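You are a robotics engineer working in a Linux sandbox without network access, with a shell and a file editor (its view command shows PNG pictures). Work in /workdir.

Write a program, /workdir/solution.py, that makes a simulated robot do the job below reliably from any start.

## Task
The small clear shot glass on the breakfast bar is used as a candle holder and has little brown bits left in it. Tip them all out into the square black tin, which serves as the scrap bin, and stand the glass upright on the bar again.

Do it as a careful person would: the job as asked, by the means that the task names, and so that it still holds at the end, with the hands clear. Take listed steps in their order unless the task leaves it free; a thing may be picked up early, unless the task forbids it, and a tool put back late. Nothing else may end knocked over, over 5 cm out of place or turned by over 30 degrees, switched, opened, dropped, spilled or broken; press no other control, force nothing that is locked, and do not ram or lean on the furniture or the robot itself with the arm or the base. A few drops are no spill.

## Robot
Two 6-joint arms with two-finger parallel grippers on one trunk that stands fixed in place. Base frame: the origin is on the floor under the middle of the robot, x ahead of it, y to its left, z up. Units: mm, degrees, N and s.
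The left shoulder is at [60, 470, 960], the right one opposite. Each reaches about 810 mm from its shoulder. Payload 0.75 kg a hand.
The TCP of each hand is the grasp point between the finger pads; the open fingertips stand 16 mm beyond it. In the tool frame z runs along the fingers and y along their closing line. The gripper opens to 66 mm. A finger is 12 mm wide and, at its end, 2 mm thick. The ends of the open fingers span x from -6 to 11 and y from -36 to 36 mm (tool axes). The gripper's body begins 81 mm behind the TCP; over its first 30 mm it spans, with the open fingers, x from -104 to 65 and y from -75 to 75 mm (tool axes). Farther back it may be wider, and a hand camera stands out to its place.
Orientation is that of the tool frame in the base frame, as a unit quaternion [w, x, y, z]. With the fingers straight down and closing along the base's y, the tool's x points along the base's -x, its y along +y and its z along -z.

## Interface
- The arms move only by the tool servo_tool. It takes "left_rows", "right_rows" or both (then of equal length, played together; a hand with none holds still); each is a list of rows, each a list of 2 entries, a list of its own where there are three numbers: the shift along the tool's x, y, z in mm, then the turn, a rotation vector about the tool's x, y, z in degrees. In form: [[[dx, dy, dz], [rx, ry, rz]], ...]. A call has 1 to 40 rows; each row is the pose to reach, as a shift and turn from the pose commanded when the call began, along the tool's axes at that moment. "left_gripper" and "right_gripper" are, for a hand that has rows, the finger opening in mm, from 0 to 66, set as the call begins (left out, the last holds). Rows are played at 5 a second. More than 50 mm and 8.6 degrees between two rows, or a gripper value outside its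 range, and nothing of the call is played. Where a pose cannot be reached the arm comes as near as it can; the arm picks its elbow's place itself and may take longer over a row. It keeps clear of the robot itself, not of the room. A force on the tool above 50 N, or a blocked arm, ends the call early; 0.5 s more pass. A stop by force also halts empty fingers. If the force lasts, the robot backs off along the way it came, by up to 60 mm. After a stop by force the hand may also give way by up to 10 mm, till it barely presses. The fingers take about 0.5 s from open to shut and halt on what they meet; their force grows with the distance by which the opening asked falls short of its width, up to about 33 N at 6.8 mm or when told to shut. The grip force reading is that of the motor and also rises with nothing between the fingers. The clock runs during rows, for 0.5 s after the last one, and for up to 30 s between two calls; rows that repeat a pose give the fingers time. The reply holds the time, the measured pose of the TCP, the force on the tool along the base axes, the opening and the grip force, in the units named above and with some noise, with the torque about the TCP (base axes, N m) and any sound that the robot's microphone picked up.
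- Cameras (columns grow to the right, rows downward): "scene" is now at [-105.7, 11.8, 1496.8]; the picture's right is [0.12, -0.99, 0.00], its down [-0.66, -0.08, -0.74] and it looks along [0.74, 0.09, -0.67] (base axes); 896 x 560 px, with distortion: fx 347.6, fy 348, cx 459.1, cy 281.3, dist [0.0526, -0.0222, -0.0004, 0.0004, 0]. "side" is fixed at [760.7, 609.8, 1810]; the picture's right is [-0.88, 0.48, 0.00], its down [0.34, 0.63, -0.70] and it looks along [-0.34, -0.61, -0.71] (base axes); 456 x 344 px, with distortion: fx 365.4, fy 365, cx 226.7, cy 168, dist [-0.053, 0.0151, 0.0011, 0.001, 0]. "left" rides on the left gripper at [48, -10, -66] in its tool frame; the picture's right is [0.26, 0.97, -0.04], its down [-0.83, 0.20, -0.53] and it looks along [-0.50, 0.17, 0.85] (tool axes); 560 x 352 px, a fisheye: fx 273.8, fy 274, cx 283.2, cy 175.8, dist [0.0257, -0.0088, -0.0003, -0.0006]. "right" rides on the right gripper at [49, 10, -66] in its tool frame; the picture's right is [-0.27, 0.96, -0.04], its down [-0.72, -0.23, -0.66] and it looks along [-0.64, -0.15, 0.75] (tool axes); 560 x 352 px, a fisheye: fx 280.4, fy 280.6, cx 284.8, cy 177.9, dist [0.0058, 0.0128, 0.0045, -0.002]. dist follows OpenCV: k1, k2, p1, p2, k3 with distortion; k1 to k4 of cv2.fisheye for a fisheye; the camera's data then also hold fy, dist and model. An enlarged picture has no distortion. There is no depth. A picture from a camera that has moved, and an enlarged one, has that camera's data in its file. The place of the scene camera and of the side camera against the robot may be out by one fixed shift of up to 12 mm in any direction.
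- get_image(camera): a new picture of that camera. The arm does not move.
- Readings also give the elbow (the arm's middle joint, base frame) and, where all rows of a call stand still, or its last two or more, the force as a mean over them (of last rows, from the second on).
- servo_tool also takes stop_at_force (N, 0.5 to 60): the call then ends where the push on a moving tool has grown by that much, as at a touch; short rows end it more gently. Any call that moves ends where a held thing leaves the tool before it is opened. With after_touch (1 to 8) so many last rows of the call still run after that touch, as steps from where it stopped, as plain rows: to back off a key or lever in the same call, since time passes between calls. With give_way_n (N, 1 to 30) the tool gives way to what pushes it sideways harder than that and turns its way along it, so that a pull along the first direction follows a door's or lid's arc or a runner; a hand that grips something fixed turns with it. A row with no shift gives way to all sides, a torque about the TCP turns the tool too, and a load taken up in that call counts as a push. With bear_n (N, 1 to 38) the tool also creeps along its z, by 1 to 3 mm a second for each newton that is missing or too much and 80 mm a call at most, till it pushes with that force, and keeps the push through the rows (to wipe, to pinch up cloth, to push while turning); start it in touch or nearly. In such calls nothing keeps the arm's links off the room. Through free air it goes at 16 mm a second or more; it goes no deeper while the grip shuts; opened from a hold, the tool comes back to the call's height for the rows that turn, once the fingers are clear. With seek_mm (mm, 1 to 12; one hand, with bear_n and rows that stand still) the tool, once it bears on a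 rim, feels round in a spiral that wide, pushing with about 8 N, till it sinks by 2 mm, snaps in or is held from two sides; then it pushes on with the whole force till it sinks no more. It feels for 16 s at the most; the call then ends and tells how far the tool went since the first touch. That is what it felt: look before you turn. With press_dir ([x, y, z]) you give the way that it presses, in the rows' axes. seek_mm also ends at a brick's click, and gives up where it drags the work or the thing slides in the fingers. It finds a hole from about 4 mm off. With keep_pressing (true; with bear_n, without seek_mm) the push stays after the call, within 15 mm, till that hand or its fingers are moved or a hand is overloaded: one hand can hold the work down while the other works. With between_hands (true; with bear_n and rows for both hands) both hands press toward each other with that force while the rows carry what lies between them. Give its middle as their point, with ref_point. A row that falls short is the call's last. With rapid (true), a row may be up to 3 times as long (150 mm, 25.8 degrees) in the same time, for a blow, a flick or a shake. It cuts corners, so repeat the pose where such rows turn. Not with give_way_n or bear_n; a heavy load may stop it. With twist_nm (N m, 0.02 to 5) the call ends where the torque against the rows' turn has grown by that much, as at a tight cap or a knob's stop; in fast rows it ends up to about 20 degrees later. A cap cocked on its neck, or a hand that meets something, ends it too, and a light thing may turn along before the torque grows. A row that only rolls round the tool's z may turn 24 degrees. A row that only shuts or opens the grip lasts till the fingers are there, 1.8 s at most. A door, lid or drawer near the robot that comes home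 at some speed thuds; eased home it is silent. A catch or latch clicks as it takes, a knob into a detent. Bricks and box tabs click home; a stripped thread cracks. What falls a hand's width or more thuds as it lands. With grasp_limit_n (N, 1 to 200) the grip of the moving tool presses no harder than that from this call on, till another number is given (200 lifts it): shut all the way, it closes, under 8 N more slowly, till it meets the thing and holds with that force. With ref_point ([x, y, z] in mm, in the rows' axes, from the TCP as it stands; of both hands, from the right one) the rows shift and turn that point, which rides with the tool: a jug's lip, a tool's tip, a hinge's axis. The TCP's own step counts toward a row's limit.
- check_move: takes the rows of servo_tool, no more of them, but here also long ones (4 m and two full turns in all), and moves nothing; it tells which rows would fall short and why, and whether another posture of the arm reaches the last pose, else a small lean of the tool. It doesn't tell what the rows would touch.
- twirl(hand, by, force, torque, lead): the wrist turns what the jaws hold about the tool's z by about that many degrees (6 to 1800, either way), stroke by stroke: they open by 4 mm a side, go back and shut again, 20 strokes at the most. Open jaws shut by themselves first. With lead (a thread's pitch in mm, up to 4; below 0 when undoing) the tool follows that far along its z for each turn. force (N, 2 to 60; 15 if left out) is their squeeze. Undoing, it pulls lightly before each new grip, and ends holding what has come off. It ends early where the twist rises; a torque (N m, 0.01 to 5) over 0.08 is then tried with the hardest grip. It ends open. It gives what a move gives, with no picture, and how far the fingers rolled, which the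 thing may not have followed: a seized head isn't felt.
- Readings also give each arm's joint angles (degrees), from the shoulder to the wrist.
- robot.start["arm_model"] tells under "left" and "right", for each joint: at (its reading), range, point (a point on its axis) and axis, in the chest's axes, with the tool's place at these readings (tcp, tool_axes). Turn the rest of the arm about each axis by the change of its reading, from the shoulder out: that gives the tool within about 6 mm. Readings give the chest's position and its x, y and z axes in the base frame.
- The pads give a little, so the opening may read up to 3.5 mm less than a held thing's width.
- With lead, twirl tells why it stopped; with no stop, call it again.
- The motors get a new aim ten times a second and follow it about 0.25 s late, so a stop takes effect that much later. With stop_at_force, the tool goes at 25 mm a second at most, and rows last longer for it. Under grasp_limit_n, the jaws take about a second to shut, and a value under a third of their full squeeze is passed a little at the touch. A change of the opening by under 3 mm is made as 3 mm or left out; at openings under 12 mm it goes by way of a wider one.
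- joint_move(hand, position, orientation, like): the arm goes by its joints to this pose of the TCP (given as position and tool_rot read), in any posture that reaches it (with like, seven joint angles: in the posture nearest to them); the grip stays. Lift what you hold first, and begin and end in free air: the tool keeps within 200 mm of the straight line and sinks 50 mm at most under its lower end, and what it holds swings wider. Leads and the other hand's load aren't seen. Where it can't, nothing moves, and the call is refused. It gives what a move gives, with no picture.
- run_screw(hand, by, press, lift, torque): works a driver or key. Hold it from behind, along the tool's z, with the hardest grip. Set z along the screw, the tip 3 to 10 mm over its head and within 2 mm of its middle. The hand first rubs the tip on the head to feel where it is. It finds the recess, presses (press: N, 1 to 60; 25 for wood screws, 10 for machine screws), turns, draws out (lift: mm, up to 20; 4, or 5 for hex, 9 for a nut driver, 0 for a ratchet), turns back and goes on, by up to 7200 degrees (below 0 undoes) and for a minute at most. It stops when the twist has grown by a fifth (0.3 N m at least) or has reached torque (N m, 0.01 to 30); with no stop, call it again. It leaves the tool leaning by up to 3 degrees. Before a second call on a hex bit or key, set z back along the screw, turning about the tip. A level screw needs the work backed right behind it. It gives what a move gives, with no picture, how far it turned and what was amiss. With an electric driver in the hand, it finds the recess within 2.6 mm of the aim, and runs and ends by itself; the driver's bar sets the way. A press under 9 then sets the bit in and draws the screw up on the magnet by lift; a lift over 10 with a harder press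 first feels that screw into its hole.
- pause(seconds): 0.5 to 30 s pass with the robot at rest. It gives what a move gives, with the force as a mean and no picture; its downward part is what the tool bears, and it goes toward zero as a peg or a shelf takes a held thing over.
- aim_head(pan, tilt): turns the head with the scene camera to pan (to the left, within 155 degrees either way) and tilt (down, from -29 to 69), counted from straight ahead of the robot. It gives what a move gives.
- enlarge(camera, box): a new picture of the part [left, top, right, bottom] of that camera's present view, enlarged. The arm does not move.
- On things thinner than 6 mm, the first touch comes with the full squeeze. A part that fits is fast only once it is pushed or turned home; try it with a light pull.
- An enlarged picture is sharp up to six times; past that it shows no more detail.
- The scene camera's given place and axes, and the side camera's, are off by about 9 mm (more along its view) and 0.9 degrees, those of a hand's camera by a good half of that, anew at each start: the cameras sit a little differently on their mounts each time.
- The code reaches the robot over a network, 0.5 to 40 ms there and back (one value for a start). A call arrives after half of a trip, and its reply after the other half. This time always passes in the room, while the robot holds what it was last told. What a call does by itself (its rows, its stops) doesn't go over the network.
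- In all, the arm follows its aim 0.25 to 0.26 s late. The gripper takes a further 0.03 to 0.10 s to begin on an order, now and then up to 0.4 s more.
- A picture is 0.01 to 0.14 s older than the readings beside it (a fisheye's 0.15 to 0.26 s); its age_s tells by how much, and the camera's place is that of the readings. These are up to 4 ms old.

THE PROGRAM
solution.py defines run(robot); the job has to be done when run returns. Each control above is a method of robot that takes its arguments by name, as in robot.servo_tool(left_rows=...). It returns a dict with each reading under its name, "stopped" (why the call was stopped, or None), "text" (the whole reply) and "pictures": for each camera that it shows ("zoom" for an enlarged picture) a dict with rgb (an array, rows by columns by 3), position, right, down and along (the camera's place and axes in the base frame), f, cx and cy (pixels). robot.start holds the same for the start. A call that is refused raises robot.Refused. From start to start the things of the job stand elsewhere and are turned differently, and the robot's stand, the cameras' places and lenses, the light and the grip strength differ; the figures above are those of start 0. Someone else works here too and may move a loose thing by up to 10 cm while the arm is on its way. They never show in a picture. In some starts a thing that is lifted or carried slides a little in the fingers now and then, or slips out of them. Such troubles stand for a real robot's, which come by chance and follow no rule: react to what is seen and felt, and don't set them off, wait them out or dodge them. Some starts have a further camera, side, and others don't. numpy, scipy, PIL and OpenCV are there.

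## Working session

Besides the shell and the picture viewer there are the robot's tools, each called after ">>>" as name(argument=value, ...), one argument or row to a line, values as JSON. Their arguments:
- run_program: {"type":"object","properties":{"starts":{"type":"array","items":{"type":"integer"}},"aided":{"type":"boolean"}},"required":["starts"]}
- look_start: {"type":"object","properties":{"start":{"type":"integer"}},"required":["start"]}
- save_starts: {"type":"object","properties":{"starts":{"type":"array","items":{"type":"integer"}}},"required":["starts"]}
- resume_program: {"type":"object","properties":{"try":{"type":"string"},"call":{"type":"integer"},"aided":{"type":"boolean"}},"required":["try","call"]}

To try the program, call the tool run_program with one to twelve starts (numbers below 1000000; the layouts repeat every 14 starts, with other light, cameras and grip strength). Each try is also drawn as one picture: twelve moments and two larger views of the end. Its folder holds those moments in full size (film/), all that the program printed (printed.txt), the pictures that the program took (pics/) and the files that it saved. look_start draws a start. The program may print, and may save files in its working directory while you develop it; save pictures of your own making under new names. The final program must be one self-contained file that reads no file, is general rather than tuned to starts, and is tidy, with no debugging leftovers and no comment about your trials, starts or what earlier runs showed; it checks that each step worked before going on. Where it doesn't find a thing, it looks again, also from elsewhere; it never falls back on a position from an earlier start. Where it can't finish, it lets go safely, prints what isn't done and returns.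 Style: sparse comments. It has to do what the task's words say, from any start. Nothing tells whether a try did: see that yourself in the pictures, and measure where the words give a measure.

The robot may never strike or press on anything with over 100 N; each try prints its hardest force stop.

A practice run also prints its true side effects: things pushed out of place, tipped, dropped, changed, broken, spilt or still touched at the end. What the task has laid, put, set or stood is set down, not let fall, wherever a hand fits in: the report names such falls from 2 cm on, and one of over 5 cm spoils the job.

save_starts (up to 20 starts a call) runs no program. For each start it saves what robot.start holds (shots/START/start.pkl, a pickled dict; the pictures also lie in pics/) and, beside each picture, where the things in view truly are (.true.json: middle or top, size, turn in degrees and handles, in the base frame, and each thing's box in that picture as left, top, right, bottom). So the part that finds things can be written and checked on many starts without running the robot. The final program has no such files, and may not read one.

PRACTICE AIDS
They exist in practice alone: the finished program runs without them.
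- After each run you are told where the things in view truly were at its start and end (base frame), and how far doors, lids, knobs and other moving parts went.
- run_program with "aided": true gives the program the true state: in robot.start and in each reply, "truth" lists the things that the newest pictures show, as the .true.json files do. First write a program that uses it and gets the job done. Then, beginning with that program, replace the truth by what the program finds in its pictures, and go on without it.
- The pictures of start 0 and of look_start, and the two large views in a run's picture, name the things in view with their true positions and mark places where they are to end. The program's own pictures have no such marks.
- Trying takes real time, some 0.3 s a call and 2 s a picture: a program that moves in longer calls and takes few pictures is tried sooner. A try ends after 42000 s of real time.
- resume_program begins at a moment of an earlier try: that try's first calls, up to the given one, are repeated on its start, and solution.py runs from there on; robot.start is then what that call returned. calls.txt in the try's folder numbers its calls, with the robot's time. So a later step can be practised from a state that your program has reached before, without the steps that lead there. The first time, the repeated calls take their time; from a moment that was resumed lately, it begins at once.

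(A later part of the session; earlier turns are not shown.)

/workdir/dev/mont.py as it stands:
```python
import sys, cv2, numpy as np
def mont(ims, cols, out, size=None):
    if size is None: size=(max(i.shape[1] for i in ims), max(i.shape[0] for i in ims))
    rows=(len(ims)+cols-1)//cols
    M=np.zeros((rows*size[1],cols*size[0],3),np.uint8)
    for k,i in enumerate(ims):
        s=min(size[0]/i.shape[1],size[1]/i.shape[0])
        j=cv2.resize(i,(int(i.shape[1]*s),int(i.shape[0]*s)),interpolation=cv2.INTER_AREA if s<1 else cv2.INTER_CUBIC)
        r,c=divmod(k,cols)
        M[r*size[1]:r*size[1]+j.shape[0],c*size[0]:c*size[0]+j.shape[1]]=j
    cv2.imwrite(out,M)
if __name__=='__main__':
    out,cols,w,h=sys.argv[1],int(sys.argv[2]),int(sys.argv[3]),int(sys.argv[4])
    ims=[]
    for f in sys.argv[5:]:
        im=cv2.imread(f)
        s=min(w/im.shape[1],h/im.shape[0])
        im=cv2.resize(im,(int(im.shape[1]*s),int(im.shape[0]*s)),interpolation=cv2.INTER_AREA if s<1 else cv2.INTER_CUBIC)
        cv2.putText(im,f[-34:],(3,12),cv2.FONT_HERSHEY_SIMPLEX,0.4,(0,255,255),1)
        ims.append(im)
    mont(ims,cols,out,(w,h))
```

>>> run_program(
  starts=[1412,1413,2802,2816,60004,60007,70010,70019,88883,88885,314159,271828],
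)

```text
start 1412: the program ran to its end; ended at 102 s after 80 calls; force stops 0; side effects: none; picture: runs/026_start1412/film.png
truly, at the start (base frame, mm): shot glass middle [585.0, -561.0, 901.0], turned 115.0 degrees; brownie tin middle [502.0, -112.0, 894.0], turned 68.0 degrees
truly, at the end (base frame, mm): shot glass middle [591.0, -556.0, 901.0], turned 157.0 degrees; brownie tin middle [502.0, -112.0, 894.0], turned 68.0 degrees
truly, parts that move: grounds drawer slides from 0 (shut) to 72 (open) mm: 0 at the start, 0 to 0 on the way, 0 at the end; coffee mill crank turns from 0 (shut) to 360 (open) degrees: 0 at the start, 0 to 0 on the way, 0 at the end
Done: the bits are in the tin and the glass stands on the bar.

start 1413: the program ran to its end; ended at 85 s after 64 calls; force stops 0; side effects: none; picture: runs/026_start1413/film.png
truly, at the start (base frame, mm): shot glass middle [500.0, -535.0, 870.0], turned 2.0 degrees; brownie tin middle [436.0, -326.0, 863.0], turned -36.0 degrees; teaspoon middle [616.0, -297.0, 847.0], turned -37.0 degrees; strawberry middle [660.0, -515.0, 862.0], turned 172.0 degrees; strawberry middle [679.0, -496.0, 862.0], turned 100.0 degrees; bean ramekin middle [611.0, -177.0, 865.0], turned -49.0 degrees; strawberry middle [672.0, -540.0, 862.0], turned -116.0 degrees; berry bowl middle [683.0, -518.0, 866.0], turned -116.0 degrees; strawberry middle [703.0, -507.0, 862.0], turned 28.0 degrees; strawberry middle [700.0, -535.0, 862.0], turned -44.0 degrees
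truly, at the end (base frame, mm): shot glass middle [504.0, -536.0, 870.0], turned 1.0 degrees; brownie tin middle [436.0, -326.0, 863.0], turned -36.0 degrees
truly, parts that move: grounds drawer slides from 0 (shut) to 70 (open) mm: 0 at the start, 0 to 0 on the way, 0 at the end
Done: the bits are in the tin and the glass stands on the bar.

start 2802: the program ran to its end; ended at 104 s after 75 calls; force stops 0; side effects: none; picture: runs/026_start2802/film.png
truly, at the start (base frame, mm): shot glass middle [661.0, -147.0, 951.0], turned -27.0 degrees; brownie tin middle [371.0, 165.0, 943.0], turned 104.0 degrees; coffee mill crank middle [367.0, 583.0, 985.0], turned to 0.0 degrees (shut 0.0, open 360.0); grounds drawer middle [450.0, 491.0, 945.0], slid to 0.0 (shut 0.0, open 77.0); bean ramekin middle [522.0, 283.0, 946.0], turned -39.0 degrees; apple middle [619.0, 622.0, 966.0], turned -41.0 degrees; water jug middle [667.0, 342.0, 997.0], turned 174.0 degrees; fruit bowl middle [660.0, 634.0, 959.0], turned -44.0 degrees
truly, at the end (base frame, mm): shot glass middle [667.0, -147.0, 951.0], turned -23.0 degrees; brownie tin middle [371.0, 165.0, 943.0], turned 104.0 degrees; coffee mill crank middle [367.0, 583.0, 985.0], turned to 0.0 degrees (shut 0.0, open 360.0); grounds drawer middle [450.0, 491.0, 945.0], slid to 0.0 (shut 0.0, open 77.0); apple middle [619.0, 622.0, 966.0], turned -41.0 degrees
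truly, parts that move: coffee mill crank turns from 0 (shut) to 360 (open) degrees: 0 at the start, 0 to 0 on the way, 0 at the end; grounds drawer slides from 0 (shut) to 77 (open) mm: 0 at the start, 0 to 0 on the way, 0 at the end
Done: the bits are in the tin and the glass stands on the bar.

start 2816: the program ran to its end; ended at 108 s after 80 calls; force stops 0; side effects: none; picture: runs/026_start2816/film.png
truly, at the start (base frame, mm): shot glass middle [661.0, -147.0, 951.0], turned -27.0 degrees; brownie tin middle [371.0, 165.0, 943.0], turned 104.0 degrees; coffee mill crank middle [367.0, 583.0, 985.0], turned to 0.0 degrees (shut 0.0, open 360.0); grounds drawer middle [450.0, 491.0, 945.0], slid to 0.0 (shut 0.0, open 77.0); bean ramekin middle [522.0, 283.0, 946.0], turned -39.0 degrees; apple middle [619.0, 622.0, 966.0], turned -41.0 degrees; water jug middle [667.0, 342.0, 997.0], turned 174.0 degrees; fruit bowl middle [660.0, 634.0, 959.0], turned -44.0 degrees
truly, at the end (base frame, mm): shot glass middle [662.0, -148.0, 951.0], turned -28.0 degrees; brownie tin middle [371.0, 165.0, 943.0], turned 104.0 degrees; coffee mill crank middle [367.0, 583.0, 985.0], turned to 0.0 degrees (shut 0.0, open 360.0); grounds drawer middle [450.0, 491.0, 945.0], slid to 0.0 (shut 0.0, open 77.0); apple middle [619.0, 622.0, 966.0], turned -41.0 degrees
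truly, parts that move: coffee mill crank turns from 0 (shut) to 360 (open) degrees: 0 at the start, 0 to 0 on the way, 0 at the end; grounds drawer slides from 0 (shut) to 77 (open) mm: 0 at the start, 0 to 0 on the way, 0 at the end
Done: the bits are in the tin and the glass stands on the bar.

start 60004: the program ran to its end; ended at 105 s after 79 calls; force stops 0; side effects: none; picture: runs/026_start60004/film.png
truly, at the start (base frame, mm): shot glass middle [755.0, -309.0, 997.0], turned -163.0 degrees; brownie tin middle [442.0, -69.0, 989.0], turned -11.0 degrees; coffee mill crank middle [340.0, 416.0, 1033.0], turned to 0.0 degrees (shut 0.0, open 360.0); grounds drawer middle [434.0, 327.0, 991.0], slid to 0.0 (shut 0.0, open 80.0); apple middle [599.0, 477.0, 1013.0], turned -38.0 degrees; bean ramekin middle [457.0, 198.0, 992.0], turned -31.0 degrees; fruit bowl middle [641.0, 492.0, 1006.0], turned -40.0 degrees; orange middle [650.0, 535.0, 1016.0]; apple middle [676.0, 466.0, 1011.0], turned -40.0 degrees
truly, at the end (base frame, mm): shot glass middle [757.0, -309.0, 997.0], turned -163.0 degrees; brownie tin middle [442.0, -69.0, 989.0], turned -11.0 degrees; coffee mill crank middle [340.0, 416.0, 1033.0], turned to 0.0 degrees (shut 0.0, open 360.0); grounds drawer middle [434.0, 327.0, 991.0], slid to 0.0 (shut 0.0, open 80.0); apple middle [599.0, 477.0, 1013.0], turned -38.0 degrees; bean ramekin middle [457.0, 198.0, 992.0], turned -31.0 degrees; fruit bowl middle [641.0, 492.0, 1006.0], turned -40.0 degrees; orange middle [650.0, 535.0, 1016.0]; apple middle [676.0, 466.0, 1011.0], turned -40.0 degrees
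truly, parts that move: coffee mill crank turns from 0 (shut) to 360 (open) degrees: 0 at the start, 0 to 0 on the way, 0 at the end; grounds drawer slides from 0 (shut) to 80 (open) mm: 0 at the start, 0 to 0 on the way, 0 at the end
Done: the bits are in the tin and the glass stands on the bar.

start 60007: the program ran to its end; ended at 89 s after 70 calls; force stops 0; side effects: none; picture: runs/026_start60007/film.png
truly, at the start (base frame, mm): shot glass middle [377.0, -586.0, 973.0], turned 102.0 degrees; brownie tin middle [365.0, -142.0, 966.0], turned -171.0 degrees; teaspoon middle [519.0, -308.0, 949.0], turned 13.0 degrees; strawberry middle [572.0, -539.0, 965.0], turned -174.0 degrees; strawberry middle [587.0, -512.0, 965.0], turned 114.0 degrees
truly, at the end (base frame, mm): shot glass middle [380.0, -587.0, 973.0], turned 102.0 degrees; brownie tin middle [365.0, -142.0, 966.0], turned -171.0 degrees; tealight middle [410.0, -762.0, 953.0], turned -133.0 degrees; orange half middle [590.0, -725.0, 980.0], turned -58.0 degrees; strawberry middle [572.0, -539.0, 965.0], turned -174.0 degrees; strawberry middle [592.0, -562.0, 965.0], turned -102.0 degrees
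truly, parts that move: grounds drawer slides from 0 (shut) to 78 (open) mm: 0 at the start, 0 to 0 on the way, 0 at the end; coffee mill crank turns from 0 (shut) to 360 (open) degrees: 0 at the start, 0 to 0 on the way, 0 at the end
Done: the bits are in the tin and the glass stands on the bar.

start 70010: the program ran to its end; ended at 92 s after 69 calls; force stops 0; side effects: none; picture: runs/026_start70010/film.png
truly, at the start (base frame, mm): shot glass middle [465.0, -692.0, 864.0], turned -94.0 degrees; brownie tin middle [366.0, -445.0, 857.0], turned 4.0 degrees; teaspoon middle [520.0, -445.0, 842.0], turned 33.0 degrees; bean ramekin middle [555.0, -337.0, 859.0], turned -65.0 degrees; water jug middle [639.0, -436.0, 905.0], turned 163.0 degrees; strawberry middle [543.0, -618.0, 856.0], turned 167.0 degrees; strawberry middle [564.0, -600.0, 856.0], turned 95.0 degrees
truly, at the end (base frame, mm): shot glass middle [474.0, -690.0, 864.0], turned -85.0 degrees; brownie tin middle [366.0, -445.0, 857.0], turned 4.0 degrees
truly, parts that move: grounds drawer slides from 0 (shut) to 69 (open) mm: 0 at the start, 0 to 0 on the way, 0 at the end; coffee mill crank turns from 0 (shut) to 360 (open) degrees: 0 at the start, 0 to 0 on the way, 0 at the end
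Done: the bits are in the tin and the glass stands on the bar.

start 70019: the program ran to its end; ended at 99 s after 75 calls; force stops 0; side effects: none; picture: runs/026_start70019/film.png
truly, at the start (base frame, mm): shot glass middle [730.0, -347.0, 898.0], turned -79.0 degrees; brownie tin middle [458.0, -133.0, 891.0], turned -146.0 degrees; coffee mill crank middle [482.0, 288.0, 930.0], turned to 0.0 degrees (shut 0.0, open 360.0)
truly, at the end (base frame, mm): shot glass middle [732.0, -341.0, 898.0], turned -80.0 degrees; brownie tin middle [458.0, -133.0, 891.0], turned -146.0 degrees; coffee mill crank middle [482.0, 288.0, 930.0], turned to 0.0 degrees (shut 0.0, open 360.0)
truly, parts that move: coffee mill crank turns from 0 (shut) to 360 (open) degrees: 0 at the start, 0 to 0 on the way, 0 at the end; grounds drawer slides from 0 (shut) to 72 (open) mm: 0 at the start, 0 to 0 on the way, 0 at the end
Done: the bits are in the tin and the glass stands on the bar.

start 88883: the program ran to its end; ended at 114 s after 88 calls; force stops 0; side effects: none; picture: runs/026_start88883/film.png
truly, at the start (base frame, mm): shot glass middle [770.0, -250.0, 895.0], turned 119.0 degrees; brownie tin middle [465.0, 15.0, 888.0], turned -14.0 degrees; coffee mill crank middle [457.0, 413.0, 927.0], turned to 0.0 degrees (shut 0.0, open 360.0); grounds drawer middle [534.0, 326.0, 889.0], slid to 0.0 (shut 0.0, open 72.0)
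truly, at the end (base frame, mm): shot glass middle [773.0, -249.0, 895.0], turned 125.0 degrees; brownie tin middle [465.0, 15.0, 888.0], turned -14.0 degrees; coffee mill crank middle [457.0, 413.0, 927.0], turned to 0.0 degrees (shut 0.0, open 360.0); grounds drawer middle [534.0, 326.0, 889.0], slid to 0.0 (shut 0.0, open 72.0)
truly, parts that move: coffee mill crank turns from 0 (shut) to 360 (open) degrees: 0 at the start, 0 to 0 on the way, 0 at the end; grounds drawer slides from 0 (shut) to 72 (open) mm: 0 at the start, 0 to 0 on the way, 0 at the end
Done: the bits are in the tin and the glass stands on the bar.

start 88885: the program ran to its end; ended at 83 s after 60 calls; force stops 0; side effects: none; picture: runs/026_start88885/film.png
truly, at the start (base frame, mm): shot glass middle [500.0, -535.0, 870.0], turned 2.0 degrees; brownie tin middle [436.0, -326.0, 863.0], turned -36.0 degrees
truly, at the end (base frame, mm): shot glass middle [511.0, -528.0, 870.0], turned 3.0 degrees; brownie tin middle [436.0, -326.0, 863.0], turned -36.0 degrees
truly, parts that move: grounds drawer slides from 0 (shut) to 70 (open) mm: 0 at the start, 0 to 0 on the way, 0 at the end
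Done: the bits are in the tin and the glass stands on the bar.

start 314159: the program ran to its end; ended at 82 s after 59 calls; force stops 0; side effects: none; picture: runs/026_start314159/film.png
truly, at the start (base frame, mm): shot glass middle [500.0, -535.0, 870.0], turned 2.0 degrees; brownie tin middle [436.0, -326.0, 863.0], turned -36.0 degrees
truly, at the end (base frame, mm): shot glass middle [501.0, -534.0, 870.0], turned 1.0 degrees; brownie tin middle [436.0, -326.0, 863.0], turned -36.0 degrees
truly, parts that move: grounds drawer slides from 0 (shut) to 70 (open) mm: 0 at the start, 0 to 0 on the way, 0 at the end
Done: the bits are in the tin and the glass stands on the bar.

start 271828: the program ran to its end; ended at 87 s after 74 calls; force stops 0; side effects: none; picture: runs/026_start271828/film.png
truly, at the start (base frame, mm): shot glass middle [529.0, 454.0, 899.0], turned -96.0 degrees; brownie tin middle [367.0, 641.0, 892.0], turned 144.0 degrees
truly, at the end (base frame, mm): shot glass middle [531.0, 454.0, 899.0], turned -91.0 degrees; brownie tin middle [367.0, 641.0, 892.0], turned 144.0 degrees
truly, parts that move: grounds drawer slides from 0 (shut) to 72 (open) mm: 0 at the start, 0 to 0 on the way, 0 at the end
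Done: the bits are in the tin and the glass stands on the bar.
```

```bash
cd /workdir && cat dev/ends.py && python3 dev/ends.py 026 && for d in runs/026_*; do echo "$d: $(cat $d/printed.txt | tr '\n' '|')"; done
```

```text
import sys, glob, json, cv2, numpy as np
sys.path.insert(0,'/workdir/dev')
from mont import mont
import sol
run=sys.argv[1]
T=[]
for d in sorted(glob.glob(f'/workdir/runs/{run}_start*'), key=lambda s:int(s.split('start')[-1])):
    name=d.split('start')[-1]
    tr=json.load(open(f'/workdir/shots/{int(name)%14}/pics/000_scene.true.json'))
    tr=tr if isinstance(tr,list) else tr.get('things',tr)
    tin=None
    for f in glob.glob(f'/workdir/shots/{int(name)%14}/pics/*.true.json'):
        for o in [x for v in json.load(open(f)).values() if isinstance(v,list) for x in v if isinstance(x,dict)]:
            if o['name']=='brownie tin': tin=np.array(o['centre'],float)
    hand=sorted(glob.glob(d+'/pics/*_left.png')+glob.glob(d+'/pics/*_right.png'))
    cam=json.load(open(sorted(glob.glob(d+'/pics/*_scene.json'))[-1])); cam['rgb']=cv2.imread(d+'/pics/000_scene.png')
    v=sol.View(cam)
    end=cv2.imread(sorted(glob.glob(d+'/film/*'))[-1])
    k=end.shape[1]/v.size[0]
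    cx,cy=(v.project(tin)*k).astype(int); w,h=80,50
    end=np.pad(end,((h,h),(w,w),(0,0)))[cy:cy+2*h,cx:cx+2*w]
    end=cv2.resize(end,(368,230),interpolation=cv2.INTER_CUBIC)
    end=np.uint8(255*(end/255.)**0.7)
    x0=240 if 'right' in hand[-1] else 160
    g=cv2.resize(cv2.imread(hand[-1])[110:300,x0:x0+170],(176,196)); g=np.pad(g,((17,17),(0,4),(0,0)))
    t=np.hstack([end,g]); cv2.putText(t,name,(5,20),cv2.FONT_HERSHEY_SIMPLEX,0.7,(0,255,255),2)
    T.append(t)
mont(T,3,'/tmp/ends.png',(548,232))
runs/026_start1412: Done: the bits are in the tin and the glass stands on the bar.|
runs/026_start1413: Done: the bits are in the tin and the glass stands on the bar.|
runs/026_start271828: Done: the bits are in the tin and the glass stands on the bar.|
runs/026_start2802: Done: the bits are in the tin and the glass stands on the bar.|
runs/026_start2816: Done: the bits are in the tin and the glass stands on the bar.|
runs/026_start314159: Done: the bits are in the tin and the glass stands on the bar.|
runs/026_start60004: Done: the bits are in the tin and the glass stands on the bar.|
runs/026_start60007: Done: the bits are in the tin and the glass stands on the bar.|
runs/026_start70010: Done: the bits are in the tin and the glass stands on the bar.|
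runs/026_start70019: Done: the bits are in the tin and the glass stands on the bar.|
runs/026_start88883: Done: the bits are in the tin and the glass stands on the bar.|
runs/026_start88885: Done: the bits are in the tin and the glass stands on the bar.|
```

View /tmp/ends.png

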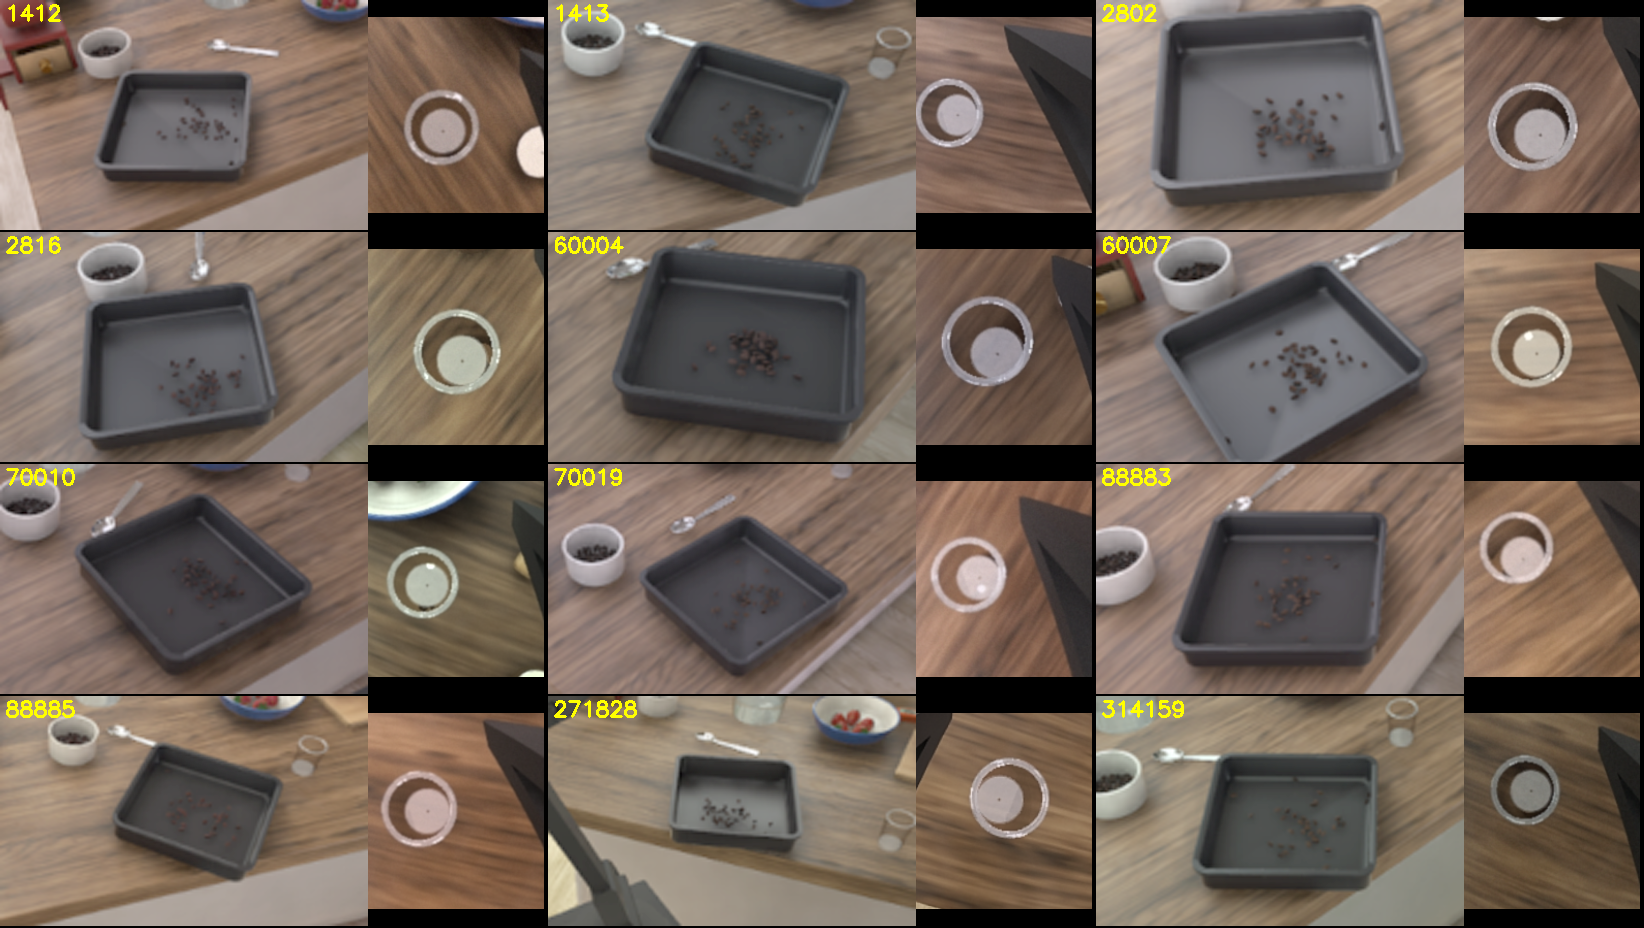

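```bash
cd /workdir && cat > /tmp/z.py <<'E'
import glob,cv2,numpy as np
rows=[]
for s in ['70010','2816','60004']:
    d=f'/workdir/runs/026_start{s}'
    hand=sorted(glob.glob(d+'/pics/*_left.png')+glob.glob(d+'/pics/*_right.png'))
    print(s,[h.split('/')[-1] for h in hand[-6:]])
    im=cv2.imread(hand[-1])[140:270,250:380]
    r=[cv2.resize(im,(352,352),interpolation=cv2.INTER_CUBIC)]
    for h in (hand[-2],hand[-5]):
        r.append(cv2.imread(h))
    rows.append(np.hstack(r))
cv2.imwrite('/tmp/z.png',np.vstack(rows))
E
python3 /tmp/z.py
```

```text
70010 ['056_right.png', '058_right.png', '062_right.png', '064_right.png', '075_right.png', '080_right.png']
2816 ['071_right.png', '073_right.png', '075_right.png', '078_right.png', '089_right.png', '094_right.png']
60004 ['070_right.png', '073_right.png', '075_right.png', '077_right.png', '086_right.png', '091_right.png']
```

View /tmp/z.png

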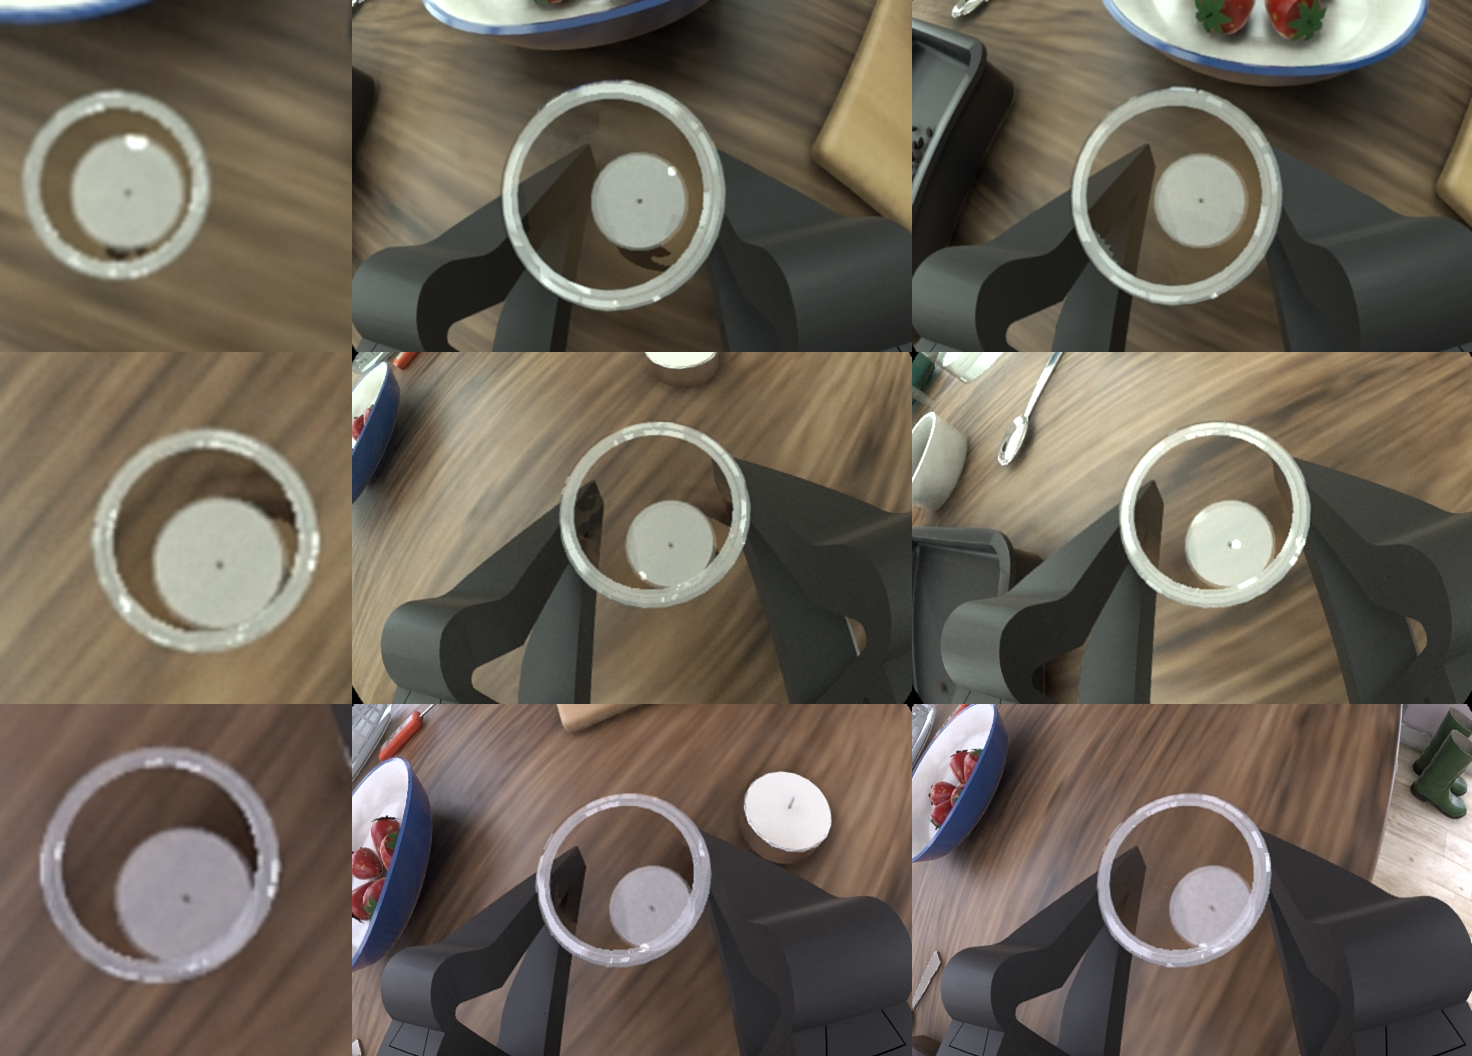

